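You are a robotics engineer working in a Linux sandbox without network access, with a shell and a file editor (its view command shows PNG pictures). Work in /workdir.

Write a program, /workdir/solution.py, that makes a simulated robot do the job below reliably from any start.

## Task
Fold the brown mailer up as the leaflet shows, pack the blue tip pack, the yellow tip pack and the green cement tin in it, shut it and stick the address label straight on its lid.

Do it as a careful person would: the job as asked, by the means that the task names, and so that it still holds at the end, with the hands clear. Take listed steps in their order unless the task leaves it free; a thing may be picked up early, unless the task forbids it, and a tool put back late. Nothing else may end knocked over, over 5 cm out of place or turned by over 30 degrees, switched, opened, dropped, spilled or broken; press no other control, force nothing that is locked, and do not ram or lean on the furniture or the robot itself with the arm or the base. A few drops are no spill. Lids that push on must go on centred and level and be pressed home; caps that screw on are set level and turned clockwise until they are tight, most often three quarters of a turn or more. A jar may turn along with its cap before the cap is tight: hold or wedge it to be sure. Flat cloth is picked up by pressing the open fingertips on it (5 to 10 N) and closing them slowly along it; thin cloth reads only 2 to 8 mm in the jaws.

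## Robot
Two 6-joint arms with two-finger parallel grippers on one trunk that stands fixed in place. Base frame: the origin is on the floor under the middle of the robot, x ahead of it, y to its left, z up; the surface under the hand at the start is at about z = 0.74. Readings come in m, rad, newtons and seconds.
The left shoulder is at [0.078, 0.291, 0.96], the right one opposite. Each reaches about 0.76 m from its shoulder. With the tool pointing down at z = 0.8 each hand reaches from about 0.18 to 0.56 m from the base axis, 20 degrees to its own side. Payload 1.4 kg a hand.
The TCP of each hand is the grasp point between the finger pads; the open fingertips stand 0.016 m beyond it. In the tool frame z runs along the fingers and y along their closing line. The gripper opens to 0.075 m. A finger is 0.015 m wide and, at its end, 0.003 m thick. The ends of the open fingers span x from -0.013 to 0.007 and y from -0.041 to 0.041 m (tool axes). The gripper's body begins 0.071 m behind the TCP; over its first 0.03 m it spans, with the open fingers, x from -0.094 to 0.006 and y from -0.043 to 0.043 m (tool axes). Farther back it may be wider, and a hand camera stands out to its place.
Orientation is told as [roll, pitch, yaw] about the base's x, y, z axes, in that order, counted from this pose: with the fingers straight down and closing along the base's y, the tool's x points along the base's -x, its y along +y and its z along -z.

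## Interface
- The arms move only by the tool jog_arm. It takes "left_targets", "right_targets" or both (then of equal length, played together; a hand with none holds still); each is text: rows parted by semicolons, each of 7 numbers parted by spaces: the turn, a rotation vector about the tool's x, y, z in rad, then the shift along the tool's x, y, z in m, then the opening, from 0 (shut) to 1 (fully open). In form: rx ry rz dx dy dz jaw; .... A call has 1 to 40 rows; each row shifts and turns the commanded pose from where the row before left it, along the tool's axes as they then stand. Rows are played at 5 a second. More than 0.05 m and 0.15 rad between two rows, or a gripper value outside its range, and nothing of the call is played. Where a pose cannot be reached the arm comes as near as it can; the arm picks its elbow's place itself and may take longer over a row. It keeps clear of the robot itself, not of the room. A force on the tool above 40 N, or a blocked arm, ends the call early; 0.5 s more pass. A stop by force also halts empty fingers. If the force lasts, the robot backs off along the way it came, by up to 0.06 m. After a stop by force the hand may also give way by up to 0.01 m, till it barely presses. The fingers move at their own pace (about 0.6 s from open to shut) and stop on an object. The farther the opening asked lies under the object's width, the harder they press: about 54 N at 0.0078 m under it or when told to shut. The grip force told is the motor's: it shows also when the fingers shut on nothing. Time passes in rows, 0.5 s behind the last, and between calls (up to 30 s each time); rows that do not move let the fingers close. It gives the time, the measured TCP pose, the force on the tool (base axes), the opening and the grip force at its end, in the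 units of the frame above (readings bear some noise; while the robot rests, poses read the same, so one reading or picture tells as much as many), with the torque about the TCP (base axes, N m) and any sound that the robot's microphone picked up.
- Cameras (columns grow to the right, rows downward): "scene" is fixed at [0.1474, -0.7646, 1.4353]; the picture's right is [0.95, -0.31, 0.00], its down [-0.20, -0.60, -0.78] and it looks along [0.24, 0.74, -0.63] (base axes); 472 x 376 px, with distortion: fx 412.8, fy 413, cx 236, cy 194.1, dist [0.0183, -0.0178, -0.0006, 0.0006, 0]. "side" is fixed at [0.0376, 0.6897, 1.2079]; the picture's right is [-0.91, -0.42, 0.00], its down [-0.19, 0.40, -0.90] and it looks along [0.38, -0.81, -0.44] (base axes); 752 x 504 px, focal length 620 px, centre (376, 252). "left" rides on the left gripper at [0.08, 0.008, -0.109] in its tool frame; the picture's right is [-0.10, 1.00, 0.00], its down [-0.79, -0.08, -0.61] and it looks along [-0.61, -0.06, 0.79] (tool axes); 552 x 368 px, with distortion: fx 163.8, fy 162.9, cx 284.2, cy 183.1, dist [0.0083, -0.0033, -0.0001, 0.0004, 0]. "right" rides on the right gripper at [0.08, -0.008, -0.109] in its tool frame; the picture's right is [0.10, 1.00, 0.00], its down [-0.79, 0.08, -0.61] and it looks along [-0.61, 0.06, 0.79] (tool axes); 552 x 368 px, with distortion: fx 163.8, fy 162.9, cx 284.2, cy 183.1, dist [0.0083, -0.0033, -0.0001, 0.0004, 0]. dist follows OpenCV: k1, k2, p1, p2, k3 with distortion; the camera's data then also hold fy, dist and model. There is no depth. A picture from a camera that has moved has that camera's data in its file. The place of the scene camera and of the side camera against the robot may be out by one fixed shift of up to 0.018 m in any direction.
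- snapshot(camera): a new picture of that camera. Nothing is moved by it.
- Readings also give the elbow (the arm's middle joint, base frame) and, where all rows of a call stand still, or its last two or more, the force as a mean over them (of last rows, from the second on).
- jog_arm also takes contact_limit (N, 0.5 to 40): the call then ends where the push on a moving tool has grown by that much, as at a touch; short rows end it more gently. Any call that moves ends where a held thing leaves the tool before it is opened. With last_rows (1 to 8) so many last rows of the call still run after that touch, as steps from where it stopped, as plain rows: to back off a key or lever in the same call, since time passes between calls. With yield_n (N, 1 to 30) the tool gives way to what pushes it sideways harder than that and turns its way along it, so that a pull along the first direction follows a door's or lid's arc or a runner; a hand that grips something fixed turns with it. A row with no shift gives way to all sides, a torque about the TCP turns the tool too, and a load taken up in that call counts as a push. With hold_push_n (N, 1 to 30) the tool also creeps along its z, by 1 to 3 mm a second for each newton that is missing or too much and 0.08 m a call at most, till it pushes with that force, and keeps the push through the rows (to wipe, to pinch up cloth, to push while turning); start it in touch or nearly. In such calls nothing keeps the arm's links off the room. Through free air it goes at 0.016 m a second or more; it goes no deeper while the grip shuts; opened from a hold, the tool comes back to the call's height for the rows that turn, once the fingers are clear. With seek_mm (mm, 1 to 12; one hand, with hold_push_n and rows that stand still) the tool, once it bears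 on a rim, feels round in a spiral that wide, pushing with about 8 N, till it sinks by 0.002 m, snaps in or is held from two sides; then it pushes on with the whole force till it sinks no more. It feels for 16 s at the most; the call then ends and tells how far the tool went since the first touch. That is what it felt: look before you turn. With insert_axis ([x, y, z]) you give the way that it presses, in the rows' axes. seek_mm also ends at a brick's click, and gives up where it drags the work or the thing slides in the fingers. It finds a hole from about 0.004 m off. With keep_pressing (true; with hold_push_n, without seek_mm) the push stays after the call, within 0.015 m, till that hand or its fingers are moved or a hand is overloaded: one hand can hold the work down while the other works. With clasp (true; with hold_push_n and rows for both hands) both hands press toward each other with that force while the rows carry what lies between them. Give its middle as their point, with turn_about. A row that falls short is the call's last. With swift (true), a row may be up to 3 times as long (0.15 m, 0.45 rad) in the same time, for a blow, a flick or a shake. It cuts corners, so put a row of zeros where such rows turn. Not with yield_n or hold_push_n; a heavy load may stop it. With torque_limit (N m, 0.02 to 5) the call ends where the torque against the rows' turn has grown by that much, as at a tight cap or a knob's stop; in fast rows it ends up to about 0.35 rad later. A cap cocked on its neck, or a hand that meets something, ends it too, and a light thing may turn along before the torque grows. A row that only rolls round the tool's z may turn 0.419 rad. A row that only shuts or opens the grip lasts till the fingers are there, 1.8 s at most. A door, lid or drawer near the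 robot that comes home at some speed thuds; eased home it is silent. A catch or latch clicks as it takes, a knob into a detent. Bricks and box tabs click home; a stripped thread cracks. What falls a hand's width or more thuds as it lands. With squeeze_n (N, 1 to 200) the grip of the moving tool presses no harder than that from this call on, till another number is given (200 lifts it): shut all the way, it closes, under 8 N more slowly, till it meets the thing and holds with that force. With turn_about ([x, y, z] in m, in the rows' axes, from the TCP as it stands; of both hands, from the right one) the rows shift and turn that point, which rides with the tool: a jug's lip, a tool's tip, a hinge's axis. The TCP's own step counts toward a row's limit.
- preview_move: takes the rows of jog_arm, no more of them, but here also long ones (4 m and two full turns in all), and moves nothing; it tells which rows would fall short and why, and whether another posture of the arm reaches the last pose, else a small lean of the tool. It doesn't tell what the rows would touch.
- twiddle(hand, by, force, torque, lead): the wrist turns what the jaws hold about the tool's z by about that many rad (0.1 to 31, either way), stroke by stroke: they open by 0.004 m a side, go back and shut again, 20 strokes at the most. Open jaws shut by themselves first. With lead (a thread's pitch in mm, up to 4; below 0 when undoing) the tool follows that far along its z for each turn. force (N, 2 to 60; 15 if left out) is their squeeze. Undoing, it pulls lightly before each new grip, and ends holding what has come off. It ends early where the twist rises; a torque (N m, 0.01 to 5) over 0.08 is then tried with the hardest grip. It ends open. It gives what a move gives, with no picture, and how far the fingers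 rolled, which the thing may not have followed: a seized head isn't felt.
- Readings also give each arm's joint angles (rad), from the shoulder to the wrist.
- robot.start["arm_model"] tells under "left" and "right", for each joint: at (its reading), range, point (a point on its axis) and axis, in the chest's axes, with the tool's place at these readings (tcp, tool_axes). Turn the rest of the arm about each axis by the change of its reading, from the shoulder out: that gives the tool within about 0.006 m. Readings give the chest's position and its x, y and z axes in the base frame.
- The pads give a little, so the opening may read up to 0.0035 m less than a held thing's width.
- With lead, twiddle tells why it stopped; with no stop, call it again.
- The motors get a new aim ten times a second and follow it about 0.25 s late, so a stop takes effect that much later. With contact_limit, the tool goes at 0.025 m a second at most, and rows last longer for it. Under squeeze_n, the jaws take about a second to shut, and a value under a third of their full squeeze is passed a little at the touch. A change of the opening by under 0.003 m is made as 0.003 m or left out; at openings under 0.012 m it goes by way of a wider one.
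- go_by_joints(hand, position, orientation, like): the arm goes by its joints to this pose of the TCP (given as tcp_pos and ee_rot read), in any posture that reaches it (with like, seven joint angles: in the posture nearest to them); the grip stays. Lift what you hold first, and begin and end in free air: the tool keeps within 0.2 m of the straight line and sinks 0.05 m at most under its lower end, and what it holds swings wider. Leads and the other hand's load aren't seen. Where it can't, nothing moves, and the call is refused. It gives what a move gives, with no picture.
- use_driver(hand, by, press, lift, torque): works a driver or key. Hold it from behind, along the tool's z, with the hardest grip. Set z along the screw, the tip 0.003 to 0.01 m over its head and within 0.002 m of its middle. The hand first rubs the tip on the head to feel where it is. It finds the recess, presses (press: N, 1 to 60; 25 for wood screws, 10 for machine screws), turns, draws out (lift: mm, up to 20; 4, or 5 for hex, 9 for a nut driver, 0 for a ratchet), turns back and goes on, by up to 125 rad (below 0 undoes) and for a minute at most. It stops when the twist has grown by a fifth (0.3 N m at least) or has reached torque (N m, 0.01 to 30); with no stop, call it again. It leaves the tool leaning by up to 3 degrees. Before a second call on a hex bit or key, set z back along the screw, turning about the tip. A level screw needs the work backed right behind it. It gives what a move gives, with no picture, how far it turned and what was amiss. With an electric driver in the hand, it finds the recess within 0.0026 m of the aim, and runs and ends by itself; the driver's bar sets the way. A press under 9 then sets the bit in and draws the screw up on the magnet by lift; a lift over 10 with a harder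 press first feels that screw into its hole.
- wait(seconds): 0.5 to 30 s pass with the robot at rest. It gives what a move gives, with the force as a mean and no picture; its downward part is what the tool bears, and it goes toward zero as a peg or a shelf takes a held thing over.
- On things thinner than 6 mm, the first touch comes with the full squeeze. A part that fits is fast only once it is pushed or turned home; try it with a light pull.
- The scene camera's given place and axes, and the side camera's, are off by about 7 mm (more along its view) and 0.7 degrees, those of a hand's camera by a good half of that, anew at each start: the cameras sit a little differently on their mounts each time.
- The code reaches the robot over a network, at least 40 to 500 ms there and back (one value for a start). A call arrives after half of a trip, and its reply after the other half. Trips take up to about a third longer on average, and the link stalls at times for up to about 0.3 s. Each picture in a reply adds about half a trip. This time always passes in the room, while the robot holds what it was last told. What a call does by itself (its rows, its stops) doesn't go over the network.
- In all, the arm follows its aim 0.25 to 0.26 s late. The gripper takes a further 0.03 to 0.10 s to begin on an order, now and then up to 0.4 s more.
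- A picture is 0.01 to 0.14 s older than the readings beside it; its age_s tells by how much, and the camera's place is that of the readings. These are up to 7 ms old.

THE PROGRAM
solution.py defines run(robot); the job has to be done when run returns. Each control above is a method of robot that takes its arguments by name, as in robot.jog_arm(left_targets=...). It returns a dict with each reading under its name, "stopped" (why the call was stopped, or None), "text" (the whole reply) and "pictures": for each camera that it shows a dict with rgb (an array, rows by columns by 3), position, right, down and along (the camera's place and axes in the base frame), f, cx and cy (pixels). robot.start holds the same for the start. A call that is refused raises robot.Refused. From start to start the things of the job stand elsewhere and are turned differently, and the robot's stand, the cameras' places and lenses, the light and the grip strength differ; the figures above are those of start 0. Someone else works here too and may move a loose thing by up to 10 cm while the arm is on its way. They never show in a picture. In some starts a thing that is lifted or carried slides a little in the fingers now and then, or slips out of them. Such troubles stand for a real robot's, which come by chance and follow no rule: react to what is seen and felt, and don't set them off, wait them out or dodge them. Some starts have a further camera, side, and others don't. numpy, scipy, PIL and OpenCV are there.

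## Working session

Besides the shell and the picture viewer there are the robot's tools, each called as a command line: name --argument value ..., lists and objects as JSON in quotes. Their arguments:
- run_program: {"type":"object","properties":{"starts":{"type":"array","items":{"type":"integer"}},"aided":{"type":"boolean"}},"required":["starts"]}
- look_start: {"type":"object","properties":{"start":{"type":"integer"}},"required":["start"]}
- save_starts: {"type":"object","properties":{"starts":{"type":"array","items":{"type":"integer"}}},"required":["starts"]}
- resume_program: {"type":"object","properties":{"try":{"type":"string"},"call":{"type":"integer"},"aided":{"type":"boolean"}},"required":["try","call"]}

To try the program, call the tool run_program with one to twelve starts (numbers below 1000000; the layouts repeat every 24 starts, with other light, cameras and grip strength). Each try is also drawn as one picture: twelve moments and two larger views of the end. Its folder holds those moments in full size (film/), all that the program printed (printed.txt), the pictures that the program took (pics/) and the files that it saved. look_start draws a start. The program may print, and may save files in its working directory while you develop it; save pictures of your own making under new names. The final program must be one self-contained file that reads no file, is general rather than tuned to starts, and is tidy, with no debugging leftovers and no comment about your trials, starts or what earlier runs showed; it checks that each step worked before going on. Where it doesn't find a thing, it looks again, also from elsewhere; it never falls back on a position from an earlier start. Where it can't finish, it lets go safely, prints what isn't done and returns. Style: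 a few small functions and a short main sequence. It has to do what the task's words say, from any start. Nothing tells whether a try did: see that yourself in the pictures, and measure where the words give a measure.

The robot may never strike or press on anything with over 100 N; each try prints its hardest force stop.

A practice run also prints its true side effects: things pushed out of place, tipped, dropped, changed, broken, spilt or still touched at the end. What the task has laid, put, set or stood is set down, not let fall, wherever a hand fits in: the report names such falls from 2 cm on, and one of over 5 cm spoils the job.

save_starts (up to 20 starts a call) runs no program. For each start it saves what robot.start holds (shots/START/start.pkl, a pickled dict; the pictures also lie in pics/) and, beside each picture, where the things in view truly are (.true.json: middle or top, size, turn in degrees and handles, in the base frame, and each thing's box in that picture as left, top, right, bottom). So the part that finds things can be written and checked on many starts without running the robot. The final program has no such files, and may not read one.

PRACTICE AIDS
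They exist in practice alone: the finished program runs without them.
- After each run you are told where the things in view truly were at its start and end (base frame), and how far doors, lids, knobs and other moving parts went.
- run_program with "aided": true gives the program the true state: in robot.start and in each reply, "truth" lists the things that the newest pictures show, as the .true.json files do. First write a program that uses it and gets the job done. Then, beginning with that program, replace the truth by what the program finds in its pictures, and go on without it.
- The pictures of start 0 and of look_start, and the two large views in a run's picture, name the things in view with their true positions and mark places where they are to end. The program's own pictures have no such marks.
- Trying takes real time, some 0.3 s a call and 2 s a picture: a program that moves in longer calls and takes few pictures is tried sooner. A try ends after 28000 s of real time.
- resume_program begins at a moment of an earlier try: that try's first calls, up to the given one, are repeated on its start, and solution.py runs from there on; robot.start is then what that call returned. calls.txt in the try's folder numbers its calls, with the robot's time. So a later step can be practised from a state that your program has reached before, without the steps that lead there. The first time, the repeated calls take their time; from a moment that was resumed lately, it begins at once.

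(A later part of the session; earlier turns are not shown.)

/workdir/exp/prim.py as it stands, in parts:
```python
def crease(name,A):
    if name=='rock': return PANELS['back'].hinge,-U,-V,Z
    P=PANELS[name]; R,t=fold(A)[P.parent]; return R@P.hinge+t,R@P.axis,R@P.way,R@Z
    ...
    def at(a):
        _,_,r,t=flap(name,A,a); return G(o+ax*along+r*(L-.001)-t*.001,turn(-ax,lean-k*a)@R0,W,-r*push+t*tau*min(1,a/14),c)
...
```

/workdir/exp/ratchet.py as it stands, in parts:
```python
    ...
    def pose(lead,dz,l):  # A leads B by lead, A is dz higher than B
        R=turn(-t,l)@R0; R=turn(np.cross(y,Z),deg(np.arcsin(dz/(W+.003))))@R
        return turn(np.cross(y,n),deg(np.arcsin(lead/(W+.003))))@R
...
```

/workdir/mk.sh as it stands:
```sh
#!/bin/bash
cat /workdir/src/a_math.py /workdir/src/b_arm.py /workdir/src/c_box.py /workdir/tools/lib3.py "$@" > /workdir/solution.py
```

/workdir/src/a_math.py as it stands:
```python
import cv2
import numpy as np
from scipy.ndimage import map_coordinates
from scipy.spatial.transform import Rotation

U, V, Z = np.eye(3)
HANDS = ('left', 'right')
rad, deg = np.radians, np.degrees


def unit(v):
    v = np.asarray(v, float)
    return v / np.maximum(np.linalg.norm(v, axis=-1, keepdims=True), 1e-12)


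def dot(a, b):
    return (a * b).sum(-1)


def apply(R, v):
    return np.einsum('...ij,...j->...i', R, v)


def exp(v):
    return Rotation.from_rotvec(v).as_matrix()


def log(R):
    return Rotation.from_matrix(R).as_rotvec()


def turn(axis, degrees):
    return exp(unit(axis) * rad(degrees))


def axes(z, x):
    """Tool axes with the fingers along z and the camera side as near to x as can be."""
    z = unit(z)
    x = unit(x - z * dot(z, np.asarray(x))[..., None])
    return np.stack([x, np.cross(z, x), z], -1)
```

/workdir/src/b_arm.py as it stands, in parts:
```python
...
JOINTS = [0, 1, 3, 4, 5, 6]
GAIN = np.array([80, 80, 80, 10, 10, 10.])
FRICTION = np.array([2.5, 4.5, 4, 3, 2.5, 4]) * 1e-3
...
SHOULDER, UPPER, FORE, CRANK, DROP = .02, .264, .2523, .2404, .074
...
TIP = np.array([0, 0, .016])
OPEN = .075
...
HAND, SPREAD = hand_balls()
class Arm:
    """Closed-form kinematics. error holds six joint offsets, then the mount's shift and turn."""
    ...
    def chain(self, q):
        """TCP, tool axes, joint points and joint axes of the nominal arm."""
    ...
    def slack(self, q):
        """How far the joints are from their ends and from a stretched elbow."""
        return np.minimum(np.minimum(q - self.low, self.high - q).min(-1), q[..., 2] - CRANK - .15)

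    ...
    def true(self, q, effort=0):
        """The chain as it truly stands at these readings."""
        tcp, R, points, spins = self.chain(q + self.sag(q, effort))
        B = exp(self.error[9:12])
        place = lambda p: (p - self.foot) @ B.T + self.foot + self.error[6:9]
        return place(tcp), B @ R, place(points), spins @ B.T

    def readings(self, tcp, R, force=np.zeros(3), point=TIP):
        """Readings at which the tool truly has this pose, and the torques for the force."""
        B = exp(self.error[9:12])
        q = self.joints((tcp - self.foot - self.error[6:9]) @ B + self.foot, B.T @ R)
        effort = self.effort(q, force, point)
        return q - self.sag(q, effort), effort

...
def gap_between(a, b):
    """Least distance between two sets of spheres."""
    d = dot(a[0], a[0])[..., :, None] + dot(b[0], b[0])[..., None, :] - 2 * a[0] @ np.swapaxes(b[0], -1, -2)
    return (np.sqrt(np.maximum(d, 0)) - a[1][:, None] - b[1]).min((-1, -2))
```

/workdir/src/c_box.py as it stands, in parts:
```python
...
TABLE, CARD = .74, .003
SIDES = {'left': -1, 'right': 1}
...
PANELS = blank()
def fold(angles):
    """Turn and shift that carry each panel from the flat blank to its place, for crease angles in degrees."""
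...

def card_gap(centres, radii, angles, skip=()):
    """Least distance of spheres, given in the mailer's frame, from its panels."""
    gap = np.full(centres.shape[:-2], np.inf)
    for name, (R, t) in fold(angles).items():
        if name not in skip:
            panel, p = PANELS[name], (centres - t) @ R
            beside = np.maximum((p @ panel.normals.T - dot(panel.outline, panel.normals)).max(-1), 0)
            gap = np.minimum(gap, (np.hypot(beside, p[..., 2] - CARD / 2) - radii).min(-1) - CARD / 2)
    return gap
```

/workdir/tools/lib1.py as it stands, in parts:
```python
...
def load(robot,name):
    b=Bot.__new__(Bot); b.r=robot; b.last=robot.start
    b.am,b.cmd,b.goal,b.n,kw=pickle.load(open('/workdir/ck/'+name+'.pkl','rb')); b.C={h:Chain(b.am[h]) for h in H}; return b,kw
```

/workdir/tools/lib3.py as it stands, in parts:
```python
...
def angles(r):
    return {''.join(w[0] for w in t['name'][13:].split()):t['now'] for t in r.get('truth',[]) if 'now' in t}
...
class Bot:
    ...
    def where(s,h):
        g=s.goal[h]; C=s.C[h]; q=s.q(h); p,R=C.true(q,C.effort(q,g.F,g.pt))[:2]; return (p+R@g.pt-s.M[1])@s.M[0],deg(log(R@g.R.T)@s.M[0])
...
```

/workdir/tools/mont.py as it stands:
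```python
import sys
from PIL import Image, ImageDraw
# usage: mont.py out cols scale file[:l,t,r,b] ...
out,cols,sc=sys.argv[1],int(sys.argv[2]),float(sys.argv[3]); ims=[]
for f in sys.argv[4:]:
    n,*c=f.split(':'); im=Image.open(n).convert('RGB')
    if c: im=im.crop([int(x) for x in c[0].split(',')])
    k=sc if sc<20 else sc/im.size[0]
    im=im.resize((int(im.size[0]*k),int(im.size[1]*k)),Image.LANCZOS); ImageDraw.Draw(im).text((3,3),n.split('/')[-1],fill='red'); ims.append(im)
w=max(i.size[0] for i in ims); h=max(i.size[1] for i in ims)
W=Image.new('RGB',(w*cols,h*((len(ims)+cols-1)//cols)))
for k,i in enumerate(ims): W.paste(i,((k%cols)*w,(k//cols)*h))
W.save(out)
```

View /workdir/runs/037_start11/film.png

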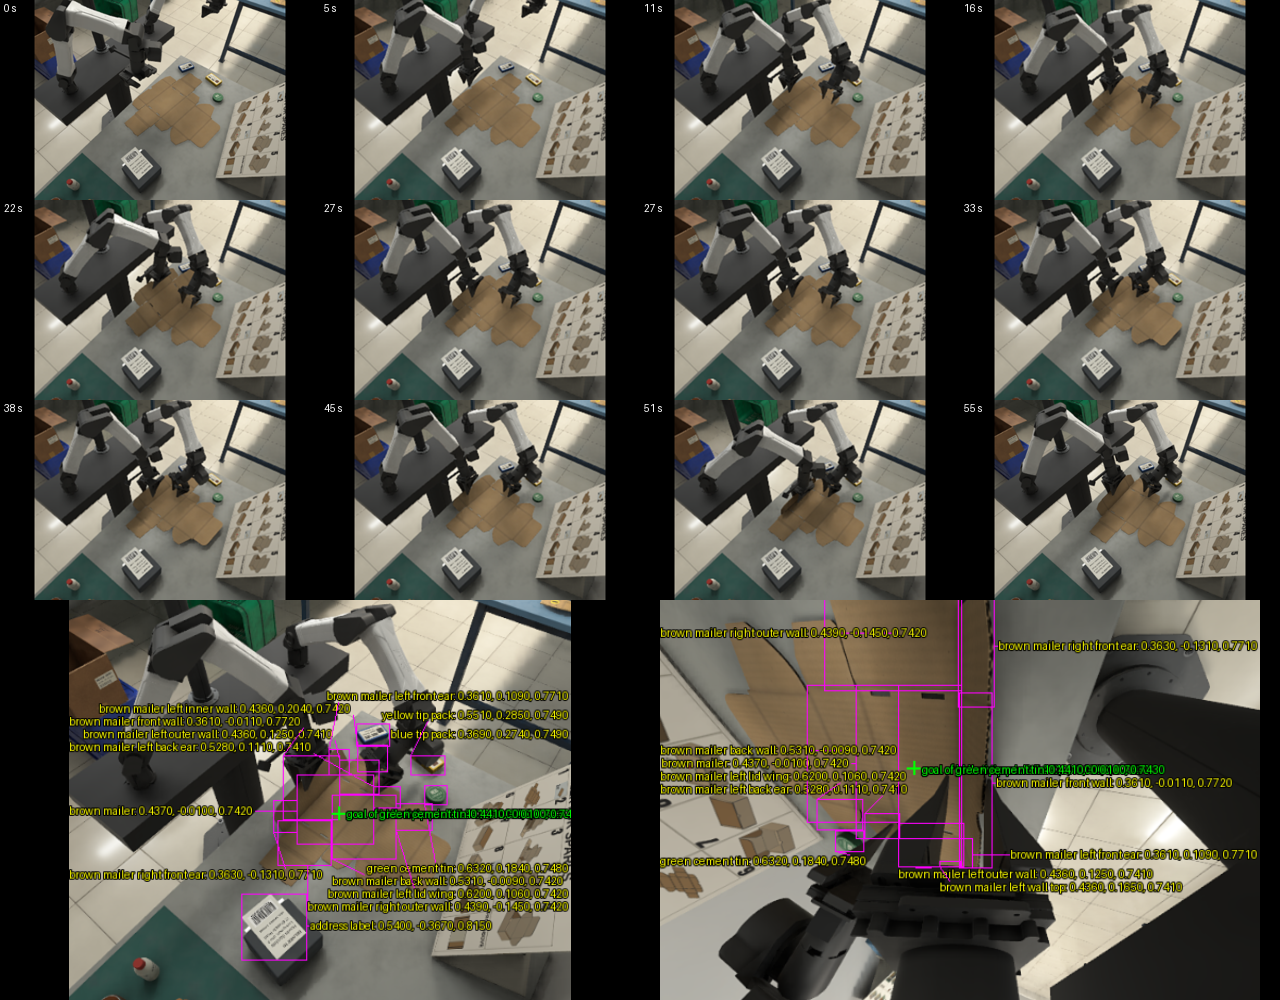

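```bash
cd /workdir && cat mk.sh dry.sh
python - <<'E'
import re
s=open('src/c_box.py').read()
i=s.index('def card_gap')
s=s[:i]+'''def crease(name, angles, angle=None):
    """A point and the axis of a panel's crease, the way the panel points, and its inner face's normal."""
    panel = PANELS[name]
    R, t = fold(angles if angle is None else {**angles, name: angle})[name]
    return R @ panel.hinge + t, R @ panel.axis, R @ panel.way, R @ Z


def card_gaps(centres, radii, angles):
    """Distance of spheres, given in the mailer's frame, from each panel that stands off the table."""
    gaps = {}
    for name, (R, t) in fold(angles).items():
        panel, p = PANELS[name], (centres - t) @ R
        if (panel.outline @ R[2] + t[2]).max() > 3 * CARD:
            beside = np.maximum((p @ panel.normals.T - dot(panel.outline, panel.normals)).max(-1), 0)
            gaps[name] = np.hypot(beside, p[..., 2] - CARD / 2) - radii - CARD / 2
    return gaps
'''
open('src/c_box.py','w').write(s)
E
cat > src/e_move.py <<'E'


# ---------------------------------------------------------------- moving

NONE = np.zeros(3)
DOWN = np.diag([-1., 1, -1])
HEEL, TOE = TIP + .006 * U, TIP - .006 * U
OTHER = {'left': 'right', 'right': 'left'}
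FINGERS = np.flatnonzero(HAND[:, 2] > -.045)
TIPS = np.flatnonzero(HAND[:, 2] > -.01)


class Failed(Exception):
    """A step did not work out."""


class Aim:
    """Where a point of a hand is to be in the mailer's frame, and the force it is to exert there.
    With finger -1 or 1, the point rides on that finger."""

    def __init__(self, p, R, jaw=0., force=NONE, point=TIP, finger=0):
        self.p, self.R, self.jaw, self.force = np.array(p, float), R, jaw, np.array(force, float)
        self.point, self.finger = point, finger

    @property
    def spot(self):
        return self.point + V * self.finger * self.jaw / 2

    @property
    def tcp(self):
        return self.p - self.R @ self.spot

    def but(self, **changes):
        return Aim(**{**vars(self), **changes})

    def by(self, shift, **changes):
        return self.but(p=self.p + shift, **changes)

    def on(self, point, finger=0):
        """The same pose, told by another point of the hand."""
        same = self.but(point=point, finger=finger)
        return same.by(self.tcp - same.tcp)

    def moved(self, R, t):
        return self.but(p=R @ self.p + t, R=R @ self.R, force=R @ self.force)

    def turned(self, point, axis, degrees):
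        R = turn(axis, degrees)
        return self.moved(R, point - R @ point)

    def toward(self, end, step, push):
        """Aims on the straight way to another one, at most a step and a change of force apart."""
        start = self.on(end.point, end.finger)
        spin = log(start.R.T @ end.R)
        n = int(max(norm(end.p - start.p) / step, norm(spin) / .1, norm(end.force - start.force) / push,
                    abs(end.jaw - start.jaw) / .02) - 1e-6) + 1
        return [Aim(start.p + (end.p - start.p) * k, start.R @ exp(spin * k), start.jaw + (end.jaw - start.jaw) * k,
                    start.force + (end.force - start.force) * k, end.point, end.finger) for k in np.arange(1, n + 1) / n]


def graded(margins, ample):
    """A score for margins: the worst one counts most, and none counts beyond what is ample."""
    share = np.minimum(margins / ample, 1)
    return share.min(-1) + .1 * share.mean(-1)


class Mover:
    """Drives the soft arms. It needs arms, pose (the mailer's frame), angles and obstacles."""
    AMPLE = np.array([.2, .01, .01, .01, .02])

    def __init__(self, robot):
        self.robot, self.last = robot, robot.start
        self.command, self.goal, self.wanted, self.jaws = {}, {}, {}, {}

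    def joints(self, hand):
        return np.array(self.last[hand + '_joint angles'])[JOINTS]

    def resume(self):
        """Takes the commands up from where the hands are."""
        for hand in HANDS:
            R = Rotation.from_euler('xyz', self.last[hand + '_ee_rot']).as_matrix() @ DOWN
            self.command[hand] = np.array(self.last[hand + '_tcp_pos']), R
            self.wanted[hand] = self.joints(hand)
            jaw = self.goal[hand].jaw if hand in self.goal else OPEN
            self.goal[hand] = Aim(*self.arms[hand].true(self.joints(hand))[:2], jaw, point=NONE)

    def aim(self, hand):
        """The hand's last aim."""
        R, t = self.pose
        return self.goal[hand].moved(R.T, -R.T @ t)

    def felt(self, hand):
        """The last aim as it came true: where the hand has got to and what force it exerts."""
        arm, goal, q = self.arms[hand], self.goal[hand], self.joints(hand)
        give = arm.effort(np.tile(q, (3, 1)), np.eye(3), goal.spot).T / (GAIN * FRICTION)[:, None]
        force = goal.force + np.linalg.lstsq(give, (self.wanted[hand] - q) / FRICTION, rcond=None)[0]
        tcp, R = arm.true(q, arm.effort(q, force, goal.spot))[:2]
        return goal.but(p=tcp + R @ goal.spot, R=R, force=force).moved(self.pose[0].T, -self.pose[0].T @ self.pose[1])

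    def solve(self, hand, aims):
        """Readings and joint torques for aims."""
        R, t = self.pose
        tcp, axes_, force, spot = (np.array([getattr(a, k) for a in aims]) for k in ('tcp', 'R', 'force', 'spot'))
        return self.arms[hand].readings(tcp @ R.T + t, R @ axes_, force @ R.T, spot)

    def move(self, step=.02, push=6, **ways):
        """Takes one hand or both along straight lines through their aims."""
        plans = {}
        for hand, way in ways.items():
            aims = [self.aim(hand)]
            for end in way if isinstance(way, list) else [way]:
                aims += aims[-1].toward(end, step, push)
            q, effort = self.solve(hand, aims)
            if self.arms[hand].slack(q[1:]).min() < -.04:
                raise Failed(f'the {hand} hand cannot reach')
            rub, commands = np.zeros(6), []
            for change, command in zip(np.diff(q, axis=0), (q + effort / GAIN)[1:]):
                rub = np.where(abs(change) > 5e-4, np.sign(change) * FRICTION, rub)
                commands.append(command + rub)
            plans[hand] = commands, [a.jaw for a in aims[1:]], q[-1], aims[-1]
        self.play(plans)

    def play(self, plans):
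        """Sends joint commands as rows of the tool's poses."""
        rows = {}
        for hand, (commands, jaws, self.wanted[hand], end) in plans.items():
            arm, (p0, R0), rows[hand] = self.arms[hand], self.command[hand], []
            commands = np.clip(commands, np.maximum(arm.low + .005, [-9, -9, CRANK + .05, -9, -9, -9]), arm.high - .005)
            for p, R, jaw in zip(*arm.chain(commands)[:2], jaws):
                spin = log(R0.T @ R)
                n = int(max(norm(p - p0) / .048, norm(spin) / .145)) + 1
                rows[hand] += [[*spin / n, *(R0 @ exp(spin * k / n)).T @ (p - p0) / n, min(jaw / OPEN, 1)] for k in range(n)]
                p0, R0 = p, R
            self.command[hand], self.goal[hand] = (p0, R0), end.moved(*self.pose)
        count = max(map(len, rows.values()))
        for first in range(0, count, 40):
            padded = {hand: (r + [[0] * 6 + r[-1][6:]] * count)[first:min(first + 40, count)] for hand, r in rows.items()}
            self.last = self.robot.jog_arm(**{hand + '_targets': ';'.join(' '.join(f'{x:.6f}' for x in row) for row in r)
                                              for hand, r in padded.items()})
            if self.last['stopped'] or 'out of reach' in self.last['text']:
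                self.resume()
                raise Failed(f'a move was cut short: {self.last["stopped"] or "out of reach"}')

    def follow(self, hand, at, angles, axis, limit=10):
        """Tracks the aims at(angle) of a fold, and learns on the way how hard the card resists."""
        force = at(angles[0]).force
        for before, angle in zip(angles, angles[1:]):
            halfway = (before + angle) / 2
            self.move(**{hand: [at(a).but(force=turn(axis, a - before) @ force) for a in (halfway, angle)]})
            force, ahead = self.felt(hand).force, unit(at(angle + 1).p - at(angle - 1).p)
            if norm(force) > limit:
                raise Failed('the card is jammed')
            force = .6 * force + .4 * ahead * (force @ ahead)

    # ---- finding room for the hands

    def margins(self, hand, q, jaws, states, touch=()):
        """For readings [..., step, joint]: the margins to joint ends, table, stand, card and other things."""
        R, t = self.pose
        centres, radii = self.arms[hand].balls(q, jaws)
        local, n = (centres - t) @ R, len(HAND)
        card = np.full(q.shape[:-1], 1.)
        for k, state in enumerate(states):
            step = k if len(states) > 1 else slice(None)
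            for name, gaps in card_gaps(local[..., step, :, :], radii, {**self.angles, **state}).items():
                card[..., step] = np.minimum(card[..., step], np.delete(gaps, FINGERS if name in touch else [], -1).min(-1))
        return np.stack([self.arms[hand].slack(q), np.delete(centres[..., 2] - radii, TIPS, -1).min(-1) - TABLE,
                         (np.maximum(centres[..., :n, 0] - .17, centres[..., :n, 2] - .85) - radii[:n]).min(-1),
                         card, gap_between((centres, radii), self.obstacles)], -1)

    def rank(self, hand, options, states, touch=(), keep=12):
        """The best of some options, each a cost and a list of aims: score, aims, true and commanded spheres."""
        arm, (costs, ways) = self.arms[hand], zip(*options)
        q, effort = (x.reshape(len(ways), -1, 6) for x in self.solve(hand, [a for way in ways for a in way]))
        able = np.flatnonzero(np.minimum(arm.slack(q), arm.slack(q + effort / GAIN) + .1).min(1) > 0)
        if not len(able):
            raise Failed(f'the {hand} hand cannot reach')
        jaws = np.array([[a.jaw for a in way] for way in ways])
        steps = np.arange(max(len(states), q.shape[1])) % q.shape[1]
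        margins = self.margins(hand, q[able][:, steps], jaws[able][:, steps], states, touch).min(1)
        grades, costs = graded(margins, self.AMPLE), np.array(costs)[able]
        return [(grades[i], costs[i], ways[k], arm.balls(q[k], jaws[k]), arm.balls((q + effort / GAIN)[k], jaws[k]), margins[i], k)
                for i in np.argsort(costs - grades)[:keep] for k in [able[i]]]

    def pair(self, first, second):
        """The indices of the two ranked options, one for each hand, that go best together."""
        def score(a, b):
            gap = min(gap_between(a[k], b[k]).min() for k in (3, 4))
            return min(a[0], b[0], 1.1 * (gap - .01) / .02) + .1 * (a[0] + b[0]) - a[1] - b[1]
        return max(((a, b) for a in first for b in second), key=lambda both: score(*both))

    def travel(self, hand, aim):
        """Takes a hand through free air to an aim, by the joints and around what is in the way."""
        arm, other = self.arms[hand], OTHER[hand]
        start, end = self.wanted[hand], self.solve(hand, [aim.but(force=NONE)])[0][0]
        if arm.slack(end) < -.02:
            raise Failed(f'the {hand} hand cannot reach')
        blocked = [self.arms[other].balls(q, self.goal[other].jaw)
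                   for q in (self.joints(other), self.arms[other].joints(*self.command[other]))]
        random, share = np.random.default_rng(0), np.linspace(0, 1, 7)[:, None]
        for count, spread in (1, 0), (40, .3), (150, .6):
            vias = start + (end - start) * np.array([[.3], [.7]]) + spread * np.array([.6, .7, .7, 1, 1, 1]) * (
                random.normal(size=(count, 1, 6)) + .4 * random.normal(size=(count, 2, 6)))
            nodes = np.concatenate([np.tile(start, (count, 1, 1)), vias, np.tile(end, (count, 1, 1))], 1)
            q = (nodes[:, :-1, None] + np.diff(nodes, axis=1)[:, :, None] * share).reshape(count, -1, 6)
            jaws = np.full(q.shape[:-1], aim.jaw)
            balls = arm.balls(q, jaws)
            gap = np.minimum(*(gap_between(balls, b) for b in blocked)) - .01
            low = (balls[0][..., 2] - balls[1]).min(-1) - TABLE
            margins = np.dstack([self.margins(hand, q, jaws, [{}]), gap, low])
            ample = np.array([.1, .03, .02, .03, .04, .03, .035])
            share_of_ends = margins / np.clip(np.minimum(margins[0, 0], margins[0, -1]), ample / 8, ample)
            score = np.minimum(share_of_ends.min((1, 2)), .9) - .03 * abs(np.diff(nodes, axis=1)).max(2).sum(1)
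            best = score.argmax()
            if share_of_ends[best].min() > .8:
                break
        self.trace('travel', hand, count, share_of_ends[best].min(0), margins[best].min(0))
        commands = [q for a, b in zip(nodes[best], nodes[best, 1:]) for q in np.linspace(a, b, int(abs(b - a).max() / .11) + 2)[1:]]
        self.play({hand: (commands, [aim.jaw] * len(commands), end, aim.but(force=NONE))})
E
sed -i 's/^rad, deg = np.radians, np.degrees/rad, deg, norm = np.radians, np.degrees, np.linalg.norm/' src/a_math.py
cat > tools/lib4.py <<'E'


import os, pickle, time, itertools
np.set_printoptions(precision=3,suppress=True,linewidth=200)
def notes(r):
    return ' // '.join(l for l in r['text'].split('\n') if l and not l.startswith(('t:','left_','right_','chest','left joints','right joints','stops so far')))
def truth(r,name):
    for t in r.get('truth',[]):
        if t['name']==name: return t
def pname(n):
    n=n[13:]
    return {'front wall':'front','back wall':'back'}.get(n) or n.replace(' wall top',' top').replace(' wall','').replace('lid wing','wing').replace('tuck flap','tuck').replace('lid tuck','tuck')
def tangles(r): return {pname(t['name']):t['now'] for t in r.get('truth',[]) if 'now' in t}
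def short(n): return ''.join(w[0] for w in n.split())
def mm(v): return np.round(np.array(v)*1e3).astype(int).tolist()
class Count:
    def __init__(s,r,n): s.r=r; s.n=n; s.start=r.start; s.Refused=getattr(r,'Refused',Exception)
    def __getattr__(s,name):
        def f(**k):
            s.n+=1; r=getattr(s.r,name)(**k)
            if name!='snapshot' and notes(r): print('NOTE',s.n,notes(r)[:160])
            return r
        return f
class Bot(Mover):
    verbose=False
    def __init__(s,robot,start,ck=None):
        cal=pickle.load(open('/workdir/ck/cal.pkl','rb')); s.start=start; s.dry=isinstance(robot,Fake)
        Mover.__init__(s,Count(robot,0)); s.angles={}; s.obstacles=np.array([[0,0,9.]]),np.array([0.])
        if ck: s.am,s.command,goal,s.wanted,s.robot.n,s.pose,s.angles=pickle.load(open('/workdir/ck/'+ck+'.pkl','rb')); s.goal={h:Aim(**g) for h,g in goal.items()}
        else: s.am=robot.start['arm_model']
        s.arms={h:Arm(s.am[h],np.array([0,0,.96]),cal[start,h][:12]) for h in HANDS}
        if not ck: s.resume(); s.see(robot.start)
    def joints(s,h): return s.wanted[h] if s.dry and h in s.wanted else Mover.joints(s,h)
    def see(s,r,pose=True):
        t=truth(r,'brown mailer')
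        if t and pose: s.pose=turn(Z,t['yaw']),np.array([*t['centre'][:2],.74])
        s.angles.update(tangles(r)); return t and (t['centre'],t['yaw'],t['tilt'])
    def look(s,*cams,pose=True,tag=''):
        if s.dry: return
        a={}; m=None
        for c in cams:
            r=s.robot.snapshot(camera=c); m=s.see(r,pose) or m; a.update(tangles(r))
            os.makedirs('views',exist_ok=True)
            pickle.dump(dict(cam=c,pic=r['pictures'][c],truth=r.get('truth'),q={h:s.joints(h) for h in HANDS},felt={h:vars(s.felt(h)) for h in HANDS},pose=s.pose,angles=dict(s.angles),width={h:s.last[h+'_width'] for h in HANDS},start=s.start),open('views/%03d.pkl'%s.robot.n,'wb'))
        print(tag,' '.join('%s=%g'%(short(k),v) for k,v in sorted(a.items()) if abs(v)>1),m)
    def tell(s,h):
        f=s.felt(h); return '%s %s d%s F%s'%(h[0],mm(f.p),mm(f.p-s.aim(h).p),f.force.round(1).tolist())
    def trace(s,*a):
        if s.verbose or a[0]!='travel' or a[3].min()<.6: print(*a)
    def follow(s,hand,at,angles,*a,**k):
        try: Mover.follow(s,hand,at,angles,*a,**k)
        finally: print(' follow',round(angles[-1]),s.tell(hand))
    def save(s,name):
        pickle.dump((s.am,s.command,{h:vars(g) for h,g in s.goal.items()},s.wanted,s.robot.n,s.pose,s.angles),open('/workdir/ck/'+name+('_dry' if s.dry else '')+'.pkl','wb')); print('CK',name,s.robot.n)
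class Fake:
    "dry run: no physics"
    def __init__(s,start):
        import json,glob
        s.start=pickle.load(open(f'/workdir/shots/{start}/start.pkl','rb')); s.start['truth']=[t for f in glob.glob(f'/workdir/shots/{start}/pics/*.true.json') for t in json.load(open(f))['things']]; s.start.update(text='',stopped=None)
    def __getattr__(s,n): return lambda **k:s.start
E
python - <<'E'
import json,glob
print(sorted({t['name'] for f in glob.glob('/workdir/shots/*/pics/*.true.json') for t in json.load(open(f))['things']}))
E
```

```text
#!/bin/bash
cat /workdir/src/a_math.py /workdir/src/b_arm.py /workdir/src/c_box.py /workdir/tools/lib3.py "$@" > /workdir/solution.py
#!/bin/bash
cd /workdir; python3 -c "
exec(open('solution.py').read().replace(\"def save(s,name):\",\"def save(s,name):\n        return\"))
run(Fake(${1:-11}))" 2>&1 | grep -v '^[0-9 ]' | cut -c1-200 | tail -${2:-12}
['address label', 'black polish lid', 'blue tip pack', 'brown mailer', 'brown mailer back wall', 'brown mailer front wall', 'brown mailer inside', 'brown mailer left back ear', 'brown mailer left front ear', 'brown mailer left inner wall', 'brown mailer left lid wing', 'brown mailer left outer wall', 'brown mailer left wall top', 'brown mailer lid', 'brown mailer right back ear', 'brown mailer right front ear', 'brown mailer right inner wall', 'brown mailer right lid wing', 'brown mailer right outer wall', 'brown mailer right wall top', 'brown mailer tuck flap', 'brown polish tin', 'dauber brush', 'green cement tin', 'label feeder', 'white dye bottle', 'yellow tip pack']
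```

```bash
cd /workdir && cat > mk.sh <<'E'
#!/bin/bash
cd /workdir; cat src/a_math.py src/b_arm.py src/c_box.py src/e_move.py tools/lib4.py src/f_steps.py "$@" > solution.py
E
cat > dry.sh <<'E'
#!/bin/bash
cd /workdir; python3 -c "
exec(compile(open('solution.py').read(),'solution.py','exec'))
run(Fake(${1:-11}))" 2>&1 | grep -v '^ ' | cut -c1-200 | tail -${2:-12}
E
python - <<'E'
s=open('src/e_move.py').read()
s=s.replace("""    def move(self, step=.02, push=6, **ways):""","""    def move(self, step=.02, push=6, squeeze=None, **ways):""")
s=s.replace("""            plans[hand] = commands, [a.jaw for a in aims[1:]], q[-1], aims[-1]
        self.play(plans)

    def play(self, plans):""","""            plans[hand] = commands, [a.jaw for a in aims[1:]], q[-1], aims[-1]
        self.play(plans, **{'squeeze_n': squeeze} if squeeze else {})

    def play(self, plans, **limits):""")
s=s.replace("""for hand, r in padded.items()})""","""for hand, r in padded.items()}, **limits)""")
s=s.replace("""        return [(grades[i], costs[i], ways[k], arm.balls(q[k], jaws[k]), arm.balls((q + effort / GAIN)[k], jaws[k]), margins[i], k)
                for i in np.argsort(costs - grades)[:keep] for k in [able[i]]]
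""","""        return [Option(k, grades[i], costs[i], arm.balls(q[k], jaws[k]), arm.balls((q + effort / GAIN)[k], jaws[k]), margins[i])
                for i in np.argsort(costs - grades)[:keep] for k in [able[i]]]
""")
s=s.replace("""            gap = min(gap_between(a[k], b[k]).min() for k in (3, 4))
            return min(a[0], b[0], 1.1 * (gap - .01) / .02) + .1 * (a[0] + b[0]) - a[1] - b[1]
        return max(((a, b) for a in first for b in second), key=lambda both: score(*both))
""","""            gap = min(gap_between(a.true, b.true).min(), gap_between(a.told, b.told).min())
            return min(a.grade, b.grade, 1.1 * (gap - .01) / .02) + .1 * (a.grade + b.grade) - a.cost - b.cost
        a, b = max(product(first, second), key=lambda both: score(*both))
        self.margin = a.margins, b.margins, gap_between(a.true, b.true).min().round(3), gap_between(a.told, b.told).min().round(3)
        return a.index, b.index
""")
s=s.replace("""class Failed(Exception):""","""Option = namedtuple('Option', 'index grade cost true told margins')


class Failed(Exception):""")
s=s.replace("TIPS = np.flatnonzero(HAND[:, 2] > -.01)\n\n\nOption","TIPS = np.flatnonzero(HAND[:, 2] > -.01)\nOption")
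open('src/e_move.py','w').write(s)
s=open('src/a_math.py').read()
s="from collections import namedtuple\nfrom functools import partial\nfrom itertools import product\n\n"+s
open('src/a_math.py','w').write(s)
E
cat > src/f_steps.py <<'E'


# ---------------------------------------------------------------- folding

BASE_SPOTS = list(product((-.06, -.03, 0, .03, .06), (-.02, .01, .04)))


def pad_on(name, angles, along, flip, tilt, angle, lean, depth=0., jaw=.03):
    """The pad of the rear finger behind a flap's free edge, its tip reaching by depth past that edge."""
    hinge, axis, way, up = crease(name, angles, 0)
    out, face = crease(name, angles, angle)[2:]
    leaning = turn(-axis, lean)
    R = leaning @ turn(way, tilt) @ axes(-up, axis * flip)
    corner = TIP - .006 * U * np.sign(np.round(R[:, 0] @ leaning @ up, 3))
    down = -leaning @ up if face @ leaning @ up > 0 else -out
    edge = hinge + axis * along + out * PANELS[name].length - face * CARD / 2
    return Aim(edge + depth * down, R, jaw, point=corner, finger=np.sign(R[:, 1] @ way))


def steps(start, end, size):
    return np.linspace(start, end, int(abs(end - start) / size) + 2)


class Folder(Bot):
    def stands(self, hand, spots, force):
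        """Ways for a hand to press the mailer down with both fingertips."""
        R, t = self.pose
        options = []
        for (cost, spot), tilt, swing, flip in product(spots, (12, 28, 42), range(-120, 121, 30), (0, 180)):
            out = turn(Z, swing) @ unit(((self.arms[hand].foot - t) @ -R + [*spot, 0]) * [1, 1, 0])
            hand_axes = axes(out * np.sin(rad(tilt)) - Z * np.cos(rad(tilt)), -out) @ turn(Z, flip)
            options.append((cost + tilt / 1000, [Aim([*spot, CARD], hand_axes, .03, -force * Z, TOE if flip else HEEL)]))
        return options

    def holding(self, hand):
        return self.goal[hand].force[2] < -10

    def leave(self, hand, height=.05):
        """Takes a pressing hand off the mailer."""
        if self.holding(hand):
            slack = self.aim(hand).but(force=NONE)
            self.move(**{hand: [slack, slack.by(Z * height)]})

    def park(self, hand):
        """Puts a hand up on its own side."""
        self.leave(hand)
        R, t = self.pose
        home = Aim([.3, .3 * self.arms[hand].side, .98], axes(U * .3 - Z, -U), self.goal[hand].jaw)
        self.travel(hand, home.moved(R.T, -R.T @ t))

    def approach(self, hand, aim):
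        """Travels to an aim, once the other hand has made room for it."""
        other = OTHER[hand]
        there = self.arms[hand].balls(self.solve(hand, [aim])[0][0], aim.jaw)
        if not self.holding(other) and gap_between(there, self.arms[other].balls(self.joints(other), OPEN)) < .04:
            self.park(other)
        self.leave(hand)
        self.travel(hand, aim)

    def team(self, hand, options, states, touch, spots, force=20):
        """Picks one of the options for a hand's work, and has the other hand hold the mailer down for it."""
        other = OTHER[hand]
        work = self.rank(hand, options, states, touch)
        stands = self.stands(other, spots, force)
        held = self.aim(other)
        if self.holding(other):
            stands += [(cost - .25, [held]) for cost, spot in spots if norm(held.p[:2] - spot) < .015]
        choice, stand = self.pair(work, self.rank(other, stands, states, keep=60))
        stand = stands[stand][1][0]
        self.trace('team', hand, mm(stand.p), stand.R[:, 2].round(2), *self.margin)
        if stand is not held:
            self.approach(other, stand.by(Z * .04, force=NONE))
            self.move(**{other: [stand.but(force=NONE), stand]})
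        return choice

    def ways(self, name, alongs):
        """Places along a flap's edge and turns of the hand, with their costs."""
        return [(cost + abs(tilt) / 300, partial(pad_on, name, dict(self.angles), along, flip, tilt))
                for (cost, along), flip, tilt in product(alongs, (1, -1), (0, -12, 12, -24, 24, -36, 36))]

    def pry(self, hand, name, alongs, spots, angle=45):
        """Lifts a flap off the table by the friction of a pad on its edge, until its crease takes a set."""
        ways = self.ways(name, alongs)
        lean = lambda a: 12 - .7 * a
        pad = ways[self.team(hand, [(cost, [pad(a, lean(a), jaw=.04) for a in (0, angle)]) for cost, pad in ways],
                             [{name: 0}, {name: angle}], [name], spots)][1]
        self.trace('pry', pad.args[2:])
        out = crease(name, self.angles, 0)[2]
        start = pad(0, lean(0), jaw=.04)
        self.approach(hand, start.by(out * .01 + Z * .03))
        self.move(**{hand: [start.by(out * .007), start.by(out * .007, force=-3 * Z)]}, step=.01)
        self.move(**{hand: [start.but(force=-3 * out - 3 * Z), start.but(force=-6 * out - 3 * Z)]}, step=.003, push=1.5)
        arc = []
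        for a in steps(0, angle, 3):
            way, face = crease(name, self.angles, a)[2:]
            arc.append(pad(a, lean(a), jaw=.04).by(face * .0005, force=-6 * way + 2 * face * min(1, a / 14)))
        self.move(**{hand: arc}, push=1.5)
        self.trace('pried', self.tell(hand)); self.look(hand, pose=False)
        self.move(**{hand: [arc[-1].by(out * .008, force=NONE), arc[-1].by(out * .03 + Z * .015, force=NONE)]})
        self.look(hand)

    def sweep(self, hand, name, alongs, spots, angle, back):
        """Pushes a flap that stands off the table over to an angle, and lets it come back."""
        start = self.angles[name]
        lean = lambda a: np.interp(a, [15, 60, 120, 165], [25, 20, 5, 3])
        ways, marks = self.ways(name, alongs), np.linspace(start, angle, 6)
        pad = ways[self.team(hand, [(cost, [pad(a, lean(a), .013) for a in marks]) for cost, pad in ways],
                             [{name: a} for a in marks], [name], spots)][1]
        self.trace('sweep', pad.args[2:])
        at = lambda a: pad(a, lean(a), .013)
        axis, out = crease(name, self.angles, 0)[1:3]
        behind = at(start).by(out * .015)
        self.approach(hand, behind.by(Z * .04))
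        self.move(**{hand: [behind, at(start)]}, step=.01)
        self.follow(hand, at, steps(start, min(angle, 100), 14), axis); self.look(hand, pose=False)
        if angle > 100:
            self.follow(hand, at, [*steps(100, angle, 14), angle], axis); self.look(hand, pose=False)
        self.move(**{hand: [at(a) for a in steps(angle, back, 10)]})
        self.angles[name] = back
        return at(back)

    def raise_wall(self, hand, wall, side, angle, spots):
        """Pinches a wall's standing ear and turns the wall up by it."""
        ear, s = f'{side} {wall} ear', SIDES[side]
        hinge, axis, way, up = crease(wall, self.angles, 0)
        root, _, out, _ = crease(ear, {**self.angles, wall: 0})
        start = self.angles.get(wall, 0)
        marks = np.linspace(start, angle, 4)

        def pinch(flip, first, last, a):
            R = turn(axis, np.interp(a, marks[[0, -1]], [first, last])) @ axes(-out, way * flip)
            return Aim(hinge + turn(axis, a) @ (root + out * .03 + way * .012 - hinge), R, point=TIP * .4)
        ways = [partial(pinch, *k) for k in product((1, -1), range(-45, 46, 15), range(-30, 61, 15))]
        at = ways[self.team(hand, [((w.args[1] - w.args[2]) / 500, [w(a) for a in marks]) for w in ways],
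                            [{wall: a} for a in marks], [ear, wall], spots)]
        self.trace('raise', at.args)
        wide = at(start).but(jaw=.04)
        self.approach(hand, wide.by(out * .05))
        self.move(**{hand: wide})
        self.move(**{hand: at(start)}, squeeze=20)
        self.trace('pinch', self.last[hand + '_width'], self.last[hand + '_finger_force'])
        self.follow(hand, at, [*steps(start, angle, 12), angle], axis, 14)
        self.angles[wall] = angle
        return at
E
cat > exp/e25.py <<'E'


def run(robot):
    b=Folder(robot,11); base=[(abs(u)*2,(u,v)) for u,v in BASE_SPOTS]
    def D(n,a):
        if b.dry: b.angles[n]=a
    n='right front ear'; mid=[(0,-.008)] if PANELS[n].axis[1]<0 else [(0,.008)]
    b.pry('right',n,mid,[(c+(v+.02)*2,(u,v)) for c,(u,v) in base]); D(n,19)
    e=b.sweep('right',n,mid,base,100,55); b.move(right=e.by([.015,0,.04])); b.look('right'); D(n,50); b.save('a')
    at=b.raise_wall('right','front','right',80,base); b.look('right','scene')
    b.move(right=[at(a) for a in steps(80,42,10)]); e=at(42).but(jaw=.04); b.move(right=[e,e.by(-e.R[:,2]*.05)],squeeze=200); b.look('right'); D('front',40); b.save('b')
    e=b.sweep('right','front',[(abs(a)*2,a) for a in(0,-.02,-.04,-.06)],base,176,80); b.move(right=e.by([0,-.008,.04])); b.look('right','scene','side'); b.save('c')
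E
./mk.sh exp/e25.py; time ./dry.sh 11 30
```

```text
team right [0, -20, 3] [ 0.39 -0.26 -0.88] [0.151 0.013 0.094 0.041 7.796] [0.665 0.01  0.199 0.079 7.836] 0.02 0.018
pry (-0.008, 1, -24)
pried r [133, -87, 38] d[0, 0, 0] F[-5.7, 0.0, -2.8]
team right [0, 40, 3] [ 0.58 -0.33 -0.74] [0.775 0.027 0.035 0.046 7.729] [0.28  0.02  0.243 0.089 7.868] 0.034 0.081
sweep (-0.008, 1, 0)
CK a 21
team right [0, 40, 3] [ 0.58 -0.33 -0.74] [0.356 0.012 0.014 0.023 7.753] [0.28  0.02  0.243 0.067 7.868] 0.089 0.107
raise (1, 0, 45)
pinch 0.075 0.1
CK b 34
team right [-60, 40, 3] [ 0.62 -0.26 -0.74] [0.685 0.034 0.067 0.027 7.734] [0.266 0.021 0.251 0.007 7.838] -0.005 0.025
sweep (-0.06, -1, 0)
CK c 53
real	0m3.058s
user	0m2.894s
sys	0m0.224s
```

```bash
cd /workdir && sed -i 's/work = self.rank(hand, options, states, touch)$/work = self.rank(hand, options, states, touch, keep=40)/' src/f_steps.py && ./mk.sh exp/e25.py; time ./dry.sh 11 30
```

```text
team right [0, -20, 3] [ 0.39 -0.26 -0.88] [0.151 0.013 0.094 0.041 7.796] [0.665 0.01  0.199 0.079 7.836] 0.02 0.018
pry (-0.008, 1, -24)
pried r [133, -87, 38] d[0, 0, 0] F[-5.7, 0.0, -2.8]
team right [0, 40, 3] [ 0.58 -0.33 -0.74] [0.775 0.027 0.035 0.046 7.729] [0.28  0.02  0.243 0.089 7.868] 0.034 0.081
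sweep (-0.008, 1, 0)
CK a 21
team right [0, 40, 3] [ 0.58 -0.33 -0.74] [0.356 0.012 0.014 0.023 7.753] [0.28  0.02  0.243 0.067 7.868] 0.089 0.107
raise (1, 0, 45)
pinch 0.075 0.1
CK b 34
team right [-60, 40, 3] [-0.02  0.21 -0.98] [0.474 0.031 0.054 0.014 7.714] [0.873 0.027 0.173 0.019 7.809] 0.036 0.042
sweep (-0.06, -1, -36)
CK c 53
real	0m4.709s
user	0m4.678s
sys	0m0.223s
```

run_program --starts '[11]' --aided true

```text
start 11: the program crashed; ended at 100 s after 59 calls; force stops 0; side effects: parcel is still touched; parcel front is still touched; picture: runs/038_start11/film.png
truly, at the start (base frame, m): brown mailer middle [0.421, -0.001, 0.741], turned -98.0 degrees; blue tip pack middle [0.369, 0.274, 0.749], turned -116.0 degrees; brown mailer inside top [0.425, -0.001, 0.743], turned -98.0 degrees; yellow tip pack middle [0.551, 0.285, 0.749], turned 166.0 degrees; green cement tin middle [0.632, 0.184, 0.748], turned 66.0 degrees; address label middle [0.54, -0.367, 0.815], turned -99.0 degrees; brown mailer right front ear middle [0.313, -0.107, 0.741], turned to -0.0 degrees (shut 90.0, open 0.0); brown mailer right outer wall middle [0.402, -0.135, 0.741], turned to -0.0 degrees (shut 90.0, open 0.0); brown mailer right wall top middle [0.396, -0.174, 0.741], turned to 0.0 degrees (shut 90.0, open 0.0); brown mailer right inner wall middle [0.391, -0.213, 0.741], turned to 0.0 degrees (shut 90.0, open 0.0); brown mailer front wall middle [0.329, 0.012, 0.741], turned to -0.0 degrees (shut 90.0, open 0.0); brown mailer right back ear middle [0.495, -0.133, 0.741], turned to 0.0 degrees (shut 90.0, open 0.0); brown mailer back wall middle [0.513, -0.014, 0.741], turned to -0.0 degrees (shut 90.0, open 0.0); brown mailer left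 front ear middle [0.347, 0.131, 0.741], turned to -0.0 degrees (shut 90.0, open 0.0); brown mailer right lid wing middle [0.587, -0.139, 0.741], turned to 0.0 degrees (shut 90.0, open 0.0); brown mailer left outer wall middle [0.439, 0.133, 0.741], turned to -0.0 degrees (shut 90.0, open 0.0)
truly, at the end (base frame, m): brown mailer middle [0.465, -0.009, 0.741], turned -75.0 degrees; blue tip pack middle [0.363, 0.275, 0.749], turned -124.0 degrees; brown mailer inside top [0.469, -0.008, 0.743], turned -75.0 degrees; yellow tip pack middle [0.551, 0.285, 0.749], turned 166.0 degrees; green cement tin middle [0.624, 0.216, 0.748], turned 64.0 degrees; address label middle [0.54, -0.367, 0.815], turned -99.0 degrees; brown mailer right front ear middle [0.459, -0.126, 0.776], turned to 49.1 degrees (shut 90.0, open 0.0); brown mailer front wall middle [0.412, -0.023, 0.778], turned to 92.2 degrees (shut 90.0, open 0.0); brown mailer left outer wall middle [0.431, 0.122, 0.742], turned to 0.0 degrees (shut 90.0, open 0.0); brown mailer back wall middle [0.556, 0.015, 0.742], turned to 0.0 degrees (shut 90.0, open 0.0); brown mailer left back ear middle [0.524, 0.131, 0.742], turned to 0.0 degrees (shut 90.0, open 0.0); brown mailer right outer wall middle [0.499, -0.139, 0.741], turned to 0.0 degrees (shut 90.0, open 0.0); brown mailer left front ear middle [0.382, 0.094, 0.777], turned to 0.0 degrees (shut 90.0, open 0.0); brown mailer left wall top middle [0.421, 0.161, 0.742], turned to 0.0 degrees (shut 90.0, open 0.0); brown mailer right wall top middle [0.51, -0.178, 0.742], turned to 0.1 degrees (shut 90.0, open 0.0); brown mailer right back ear middle [0.584, -0.102, 0.742], turned to 0.1 degrees (shut 90.0, open 0.0)
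truly, parts that move: brown mailer right front ear turns from 90 (shut) to 0 (open) degrees: -0 at the start, -0 to 99 on the way, 49.1 at the end; brown mailer right outer wall turns from 90 (shut) to 0 (open) degrees: -0 at the start, -0 to 0.5 on the way, 0 at the end; brown mailer right wall top turns from 90 (shut) to 0 (open) degrees: 0 at the start, 0 to 0.1 on the way, 0.1 at the end; brown mailer right inner wall turns from 90 (shut) to 0 (open) degrees: 0 at the start, 0 to 0 on the way, -0 at the end; brown mailer front wall turns from 90 (shut) to 0 (open) degrees: -0 at the start, -0 to 93.2 on the way, 92.2 at the end; brown mailer right back ear turns from 90 (shut) to 0 (open) degrees: 0 at the start, 0 to 0.1 on the way, 0.1 at the end; brown mailer back wall turns from 90 (shut) to 0 (open) degrees: -0 at the start, -0 to 2.4 on the way, 0 at the end; brown mailer left front ear turns from 90 (shut) to 0 (open) degrees: -0 at the start, -0 to -0 on the way, 0 at the end
team right [0, -20, 3] [ 0.39 -0.26 -0.88] [0.151 0.013 0.094 0.041 7.796] [0.665 0.01  0.199 0.079 7.836] 0.02 0.018
pry (-0.008, 1, -24)
pried r [129, -86, 41] d[-4, 1, 3] F[-4.7, -0.7, -4.1]
 rfe=49.9 ([0.421, -0.001, 0.741], -98.0, 0)
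 rfe=21.3 ([0.421, -0.001, 0.741], -98.0, 0)
team right [0, 40, 3] [ 0.58 -0.33 -0.74] [0.779 0.029 0.036 0.046 7.729] [0.28  0.02  0.243 0.089 7.868] 0.034 0.081
sweep (-0.008, 1, 0)
 follow 100 r [90, -88, 40] d[0, -1, -1] F[-1.0, 0.2, 0.4]
 rfe=99 ([0.421, -0.001, 0.741], -98.0, 0)
 rfe=49.3 ([0.421, -0.001, 0.741], -98.0, 0)
CK a 25
team right [0, 40, 3] [ 0.58 -0.33 -0.74] [0.368 0.011 0.014 0.023 7.755] [0.28  0.02  0.243 0.067 7.868] 0.091 0.108
raise (1, 0, 45)
pinch 0.0025 24.1
 follow 80 r [123, -46, 53] d[8, -3, -2] F[-6.9, 8.9, -1.6]
 f=50.6 rfe=48.1 ([0.434, -0.002, 0.741], -92.0, 0)
 f=24.7 rfe=49.3 ([0.438, -0.003, 0.741], -90.0, 0)
CK b 41
team right [-60, 40, 3] [ 0.1  -0.18 -0.98] [0.443 0.031 0.061 0.015 7.718] [0.276 0.02  0.235 0.021 7.89 ] 0.031 0.052
sweep (-0.06, -1, -36)
 follow 100 r [61, -53, 61] d[1, -5, 0] F[-0.7, 4.0, -1.9]
 f=93.2 rfe=49.3 ([0.438, -0.004, 0.741], -89.0, 0)
 follow 176 r [73, -16, 5] d[13, -20, -2] F[-4.7, 5.5, -7.7]
Traceback (most recent call last):
  File "solution.py", line 682, in run
    e=b.sweep('right','front',[(abs(a)*2,a) for a in(0,-.02,-.04,-.06)],base,176,80); b.move(right=e.by([0,-.008,.04])); b.look('right','scene','side'); b.save('c')
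  File "solution.py", line 643, in sweep
    self.follow(hand, at, [*steps(100, angle, 14), angle], axis); self.look(hand, pose=False)
    ~~~~~~~~~~~^^^^^^^^^^^^^^^^^^^^^^^^^^^^^^^^^^^^^^^^^^^^^^^^^
  File "solution.py", line 517, in follow
    try: Mover.follow(s,hand,at,angles,*a,**k)
         ~~~~~~~~~~~~^^^^^^^^^^^^^^^^^^^^^^^^^
  File "solution.py", line 397, in follow
    raise Failed('the card is jammed')
<run_path>.Failed: the card is jammed
```

```bash
cd /workdir && ls runs/038_start11/film runs/038_start11/pics | tr '\n' ' ' && python3 tools/mont.py v/m.png 3 0.8 $(ls runs/038_start11/pics/*.png | tail -5) $(ls runs/038_start11/film/*.png | tail -1)
```

```text
runs/038_start11/film: 00_0s.png 01_10s.png 02_16s.png 03_31s.png 04_37s.png 05_50s.png 06_55s.png 07_64s.png 08_71s.png 09_86s.png 10_92s.png 11_100s.png  runs/038_start11/pics: 000_left.json 000_left.png 000_right.json 000_right.png 000_scene.json 000_scene.png 000_side.json 000_side.png 010_right.json 010_right.png 012_right.json 012_right.png 029_right.json 029_right.png 032_right.json 032_right.png 047_right.json 047_right.png 048_scene.json 048_scene.png 051_right.json 051_right.png 067_right.json 067_right.png 
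```

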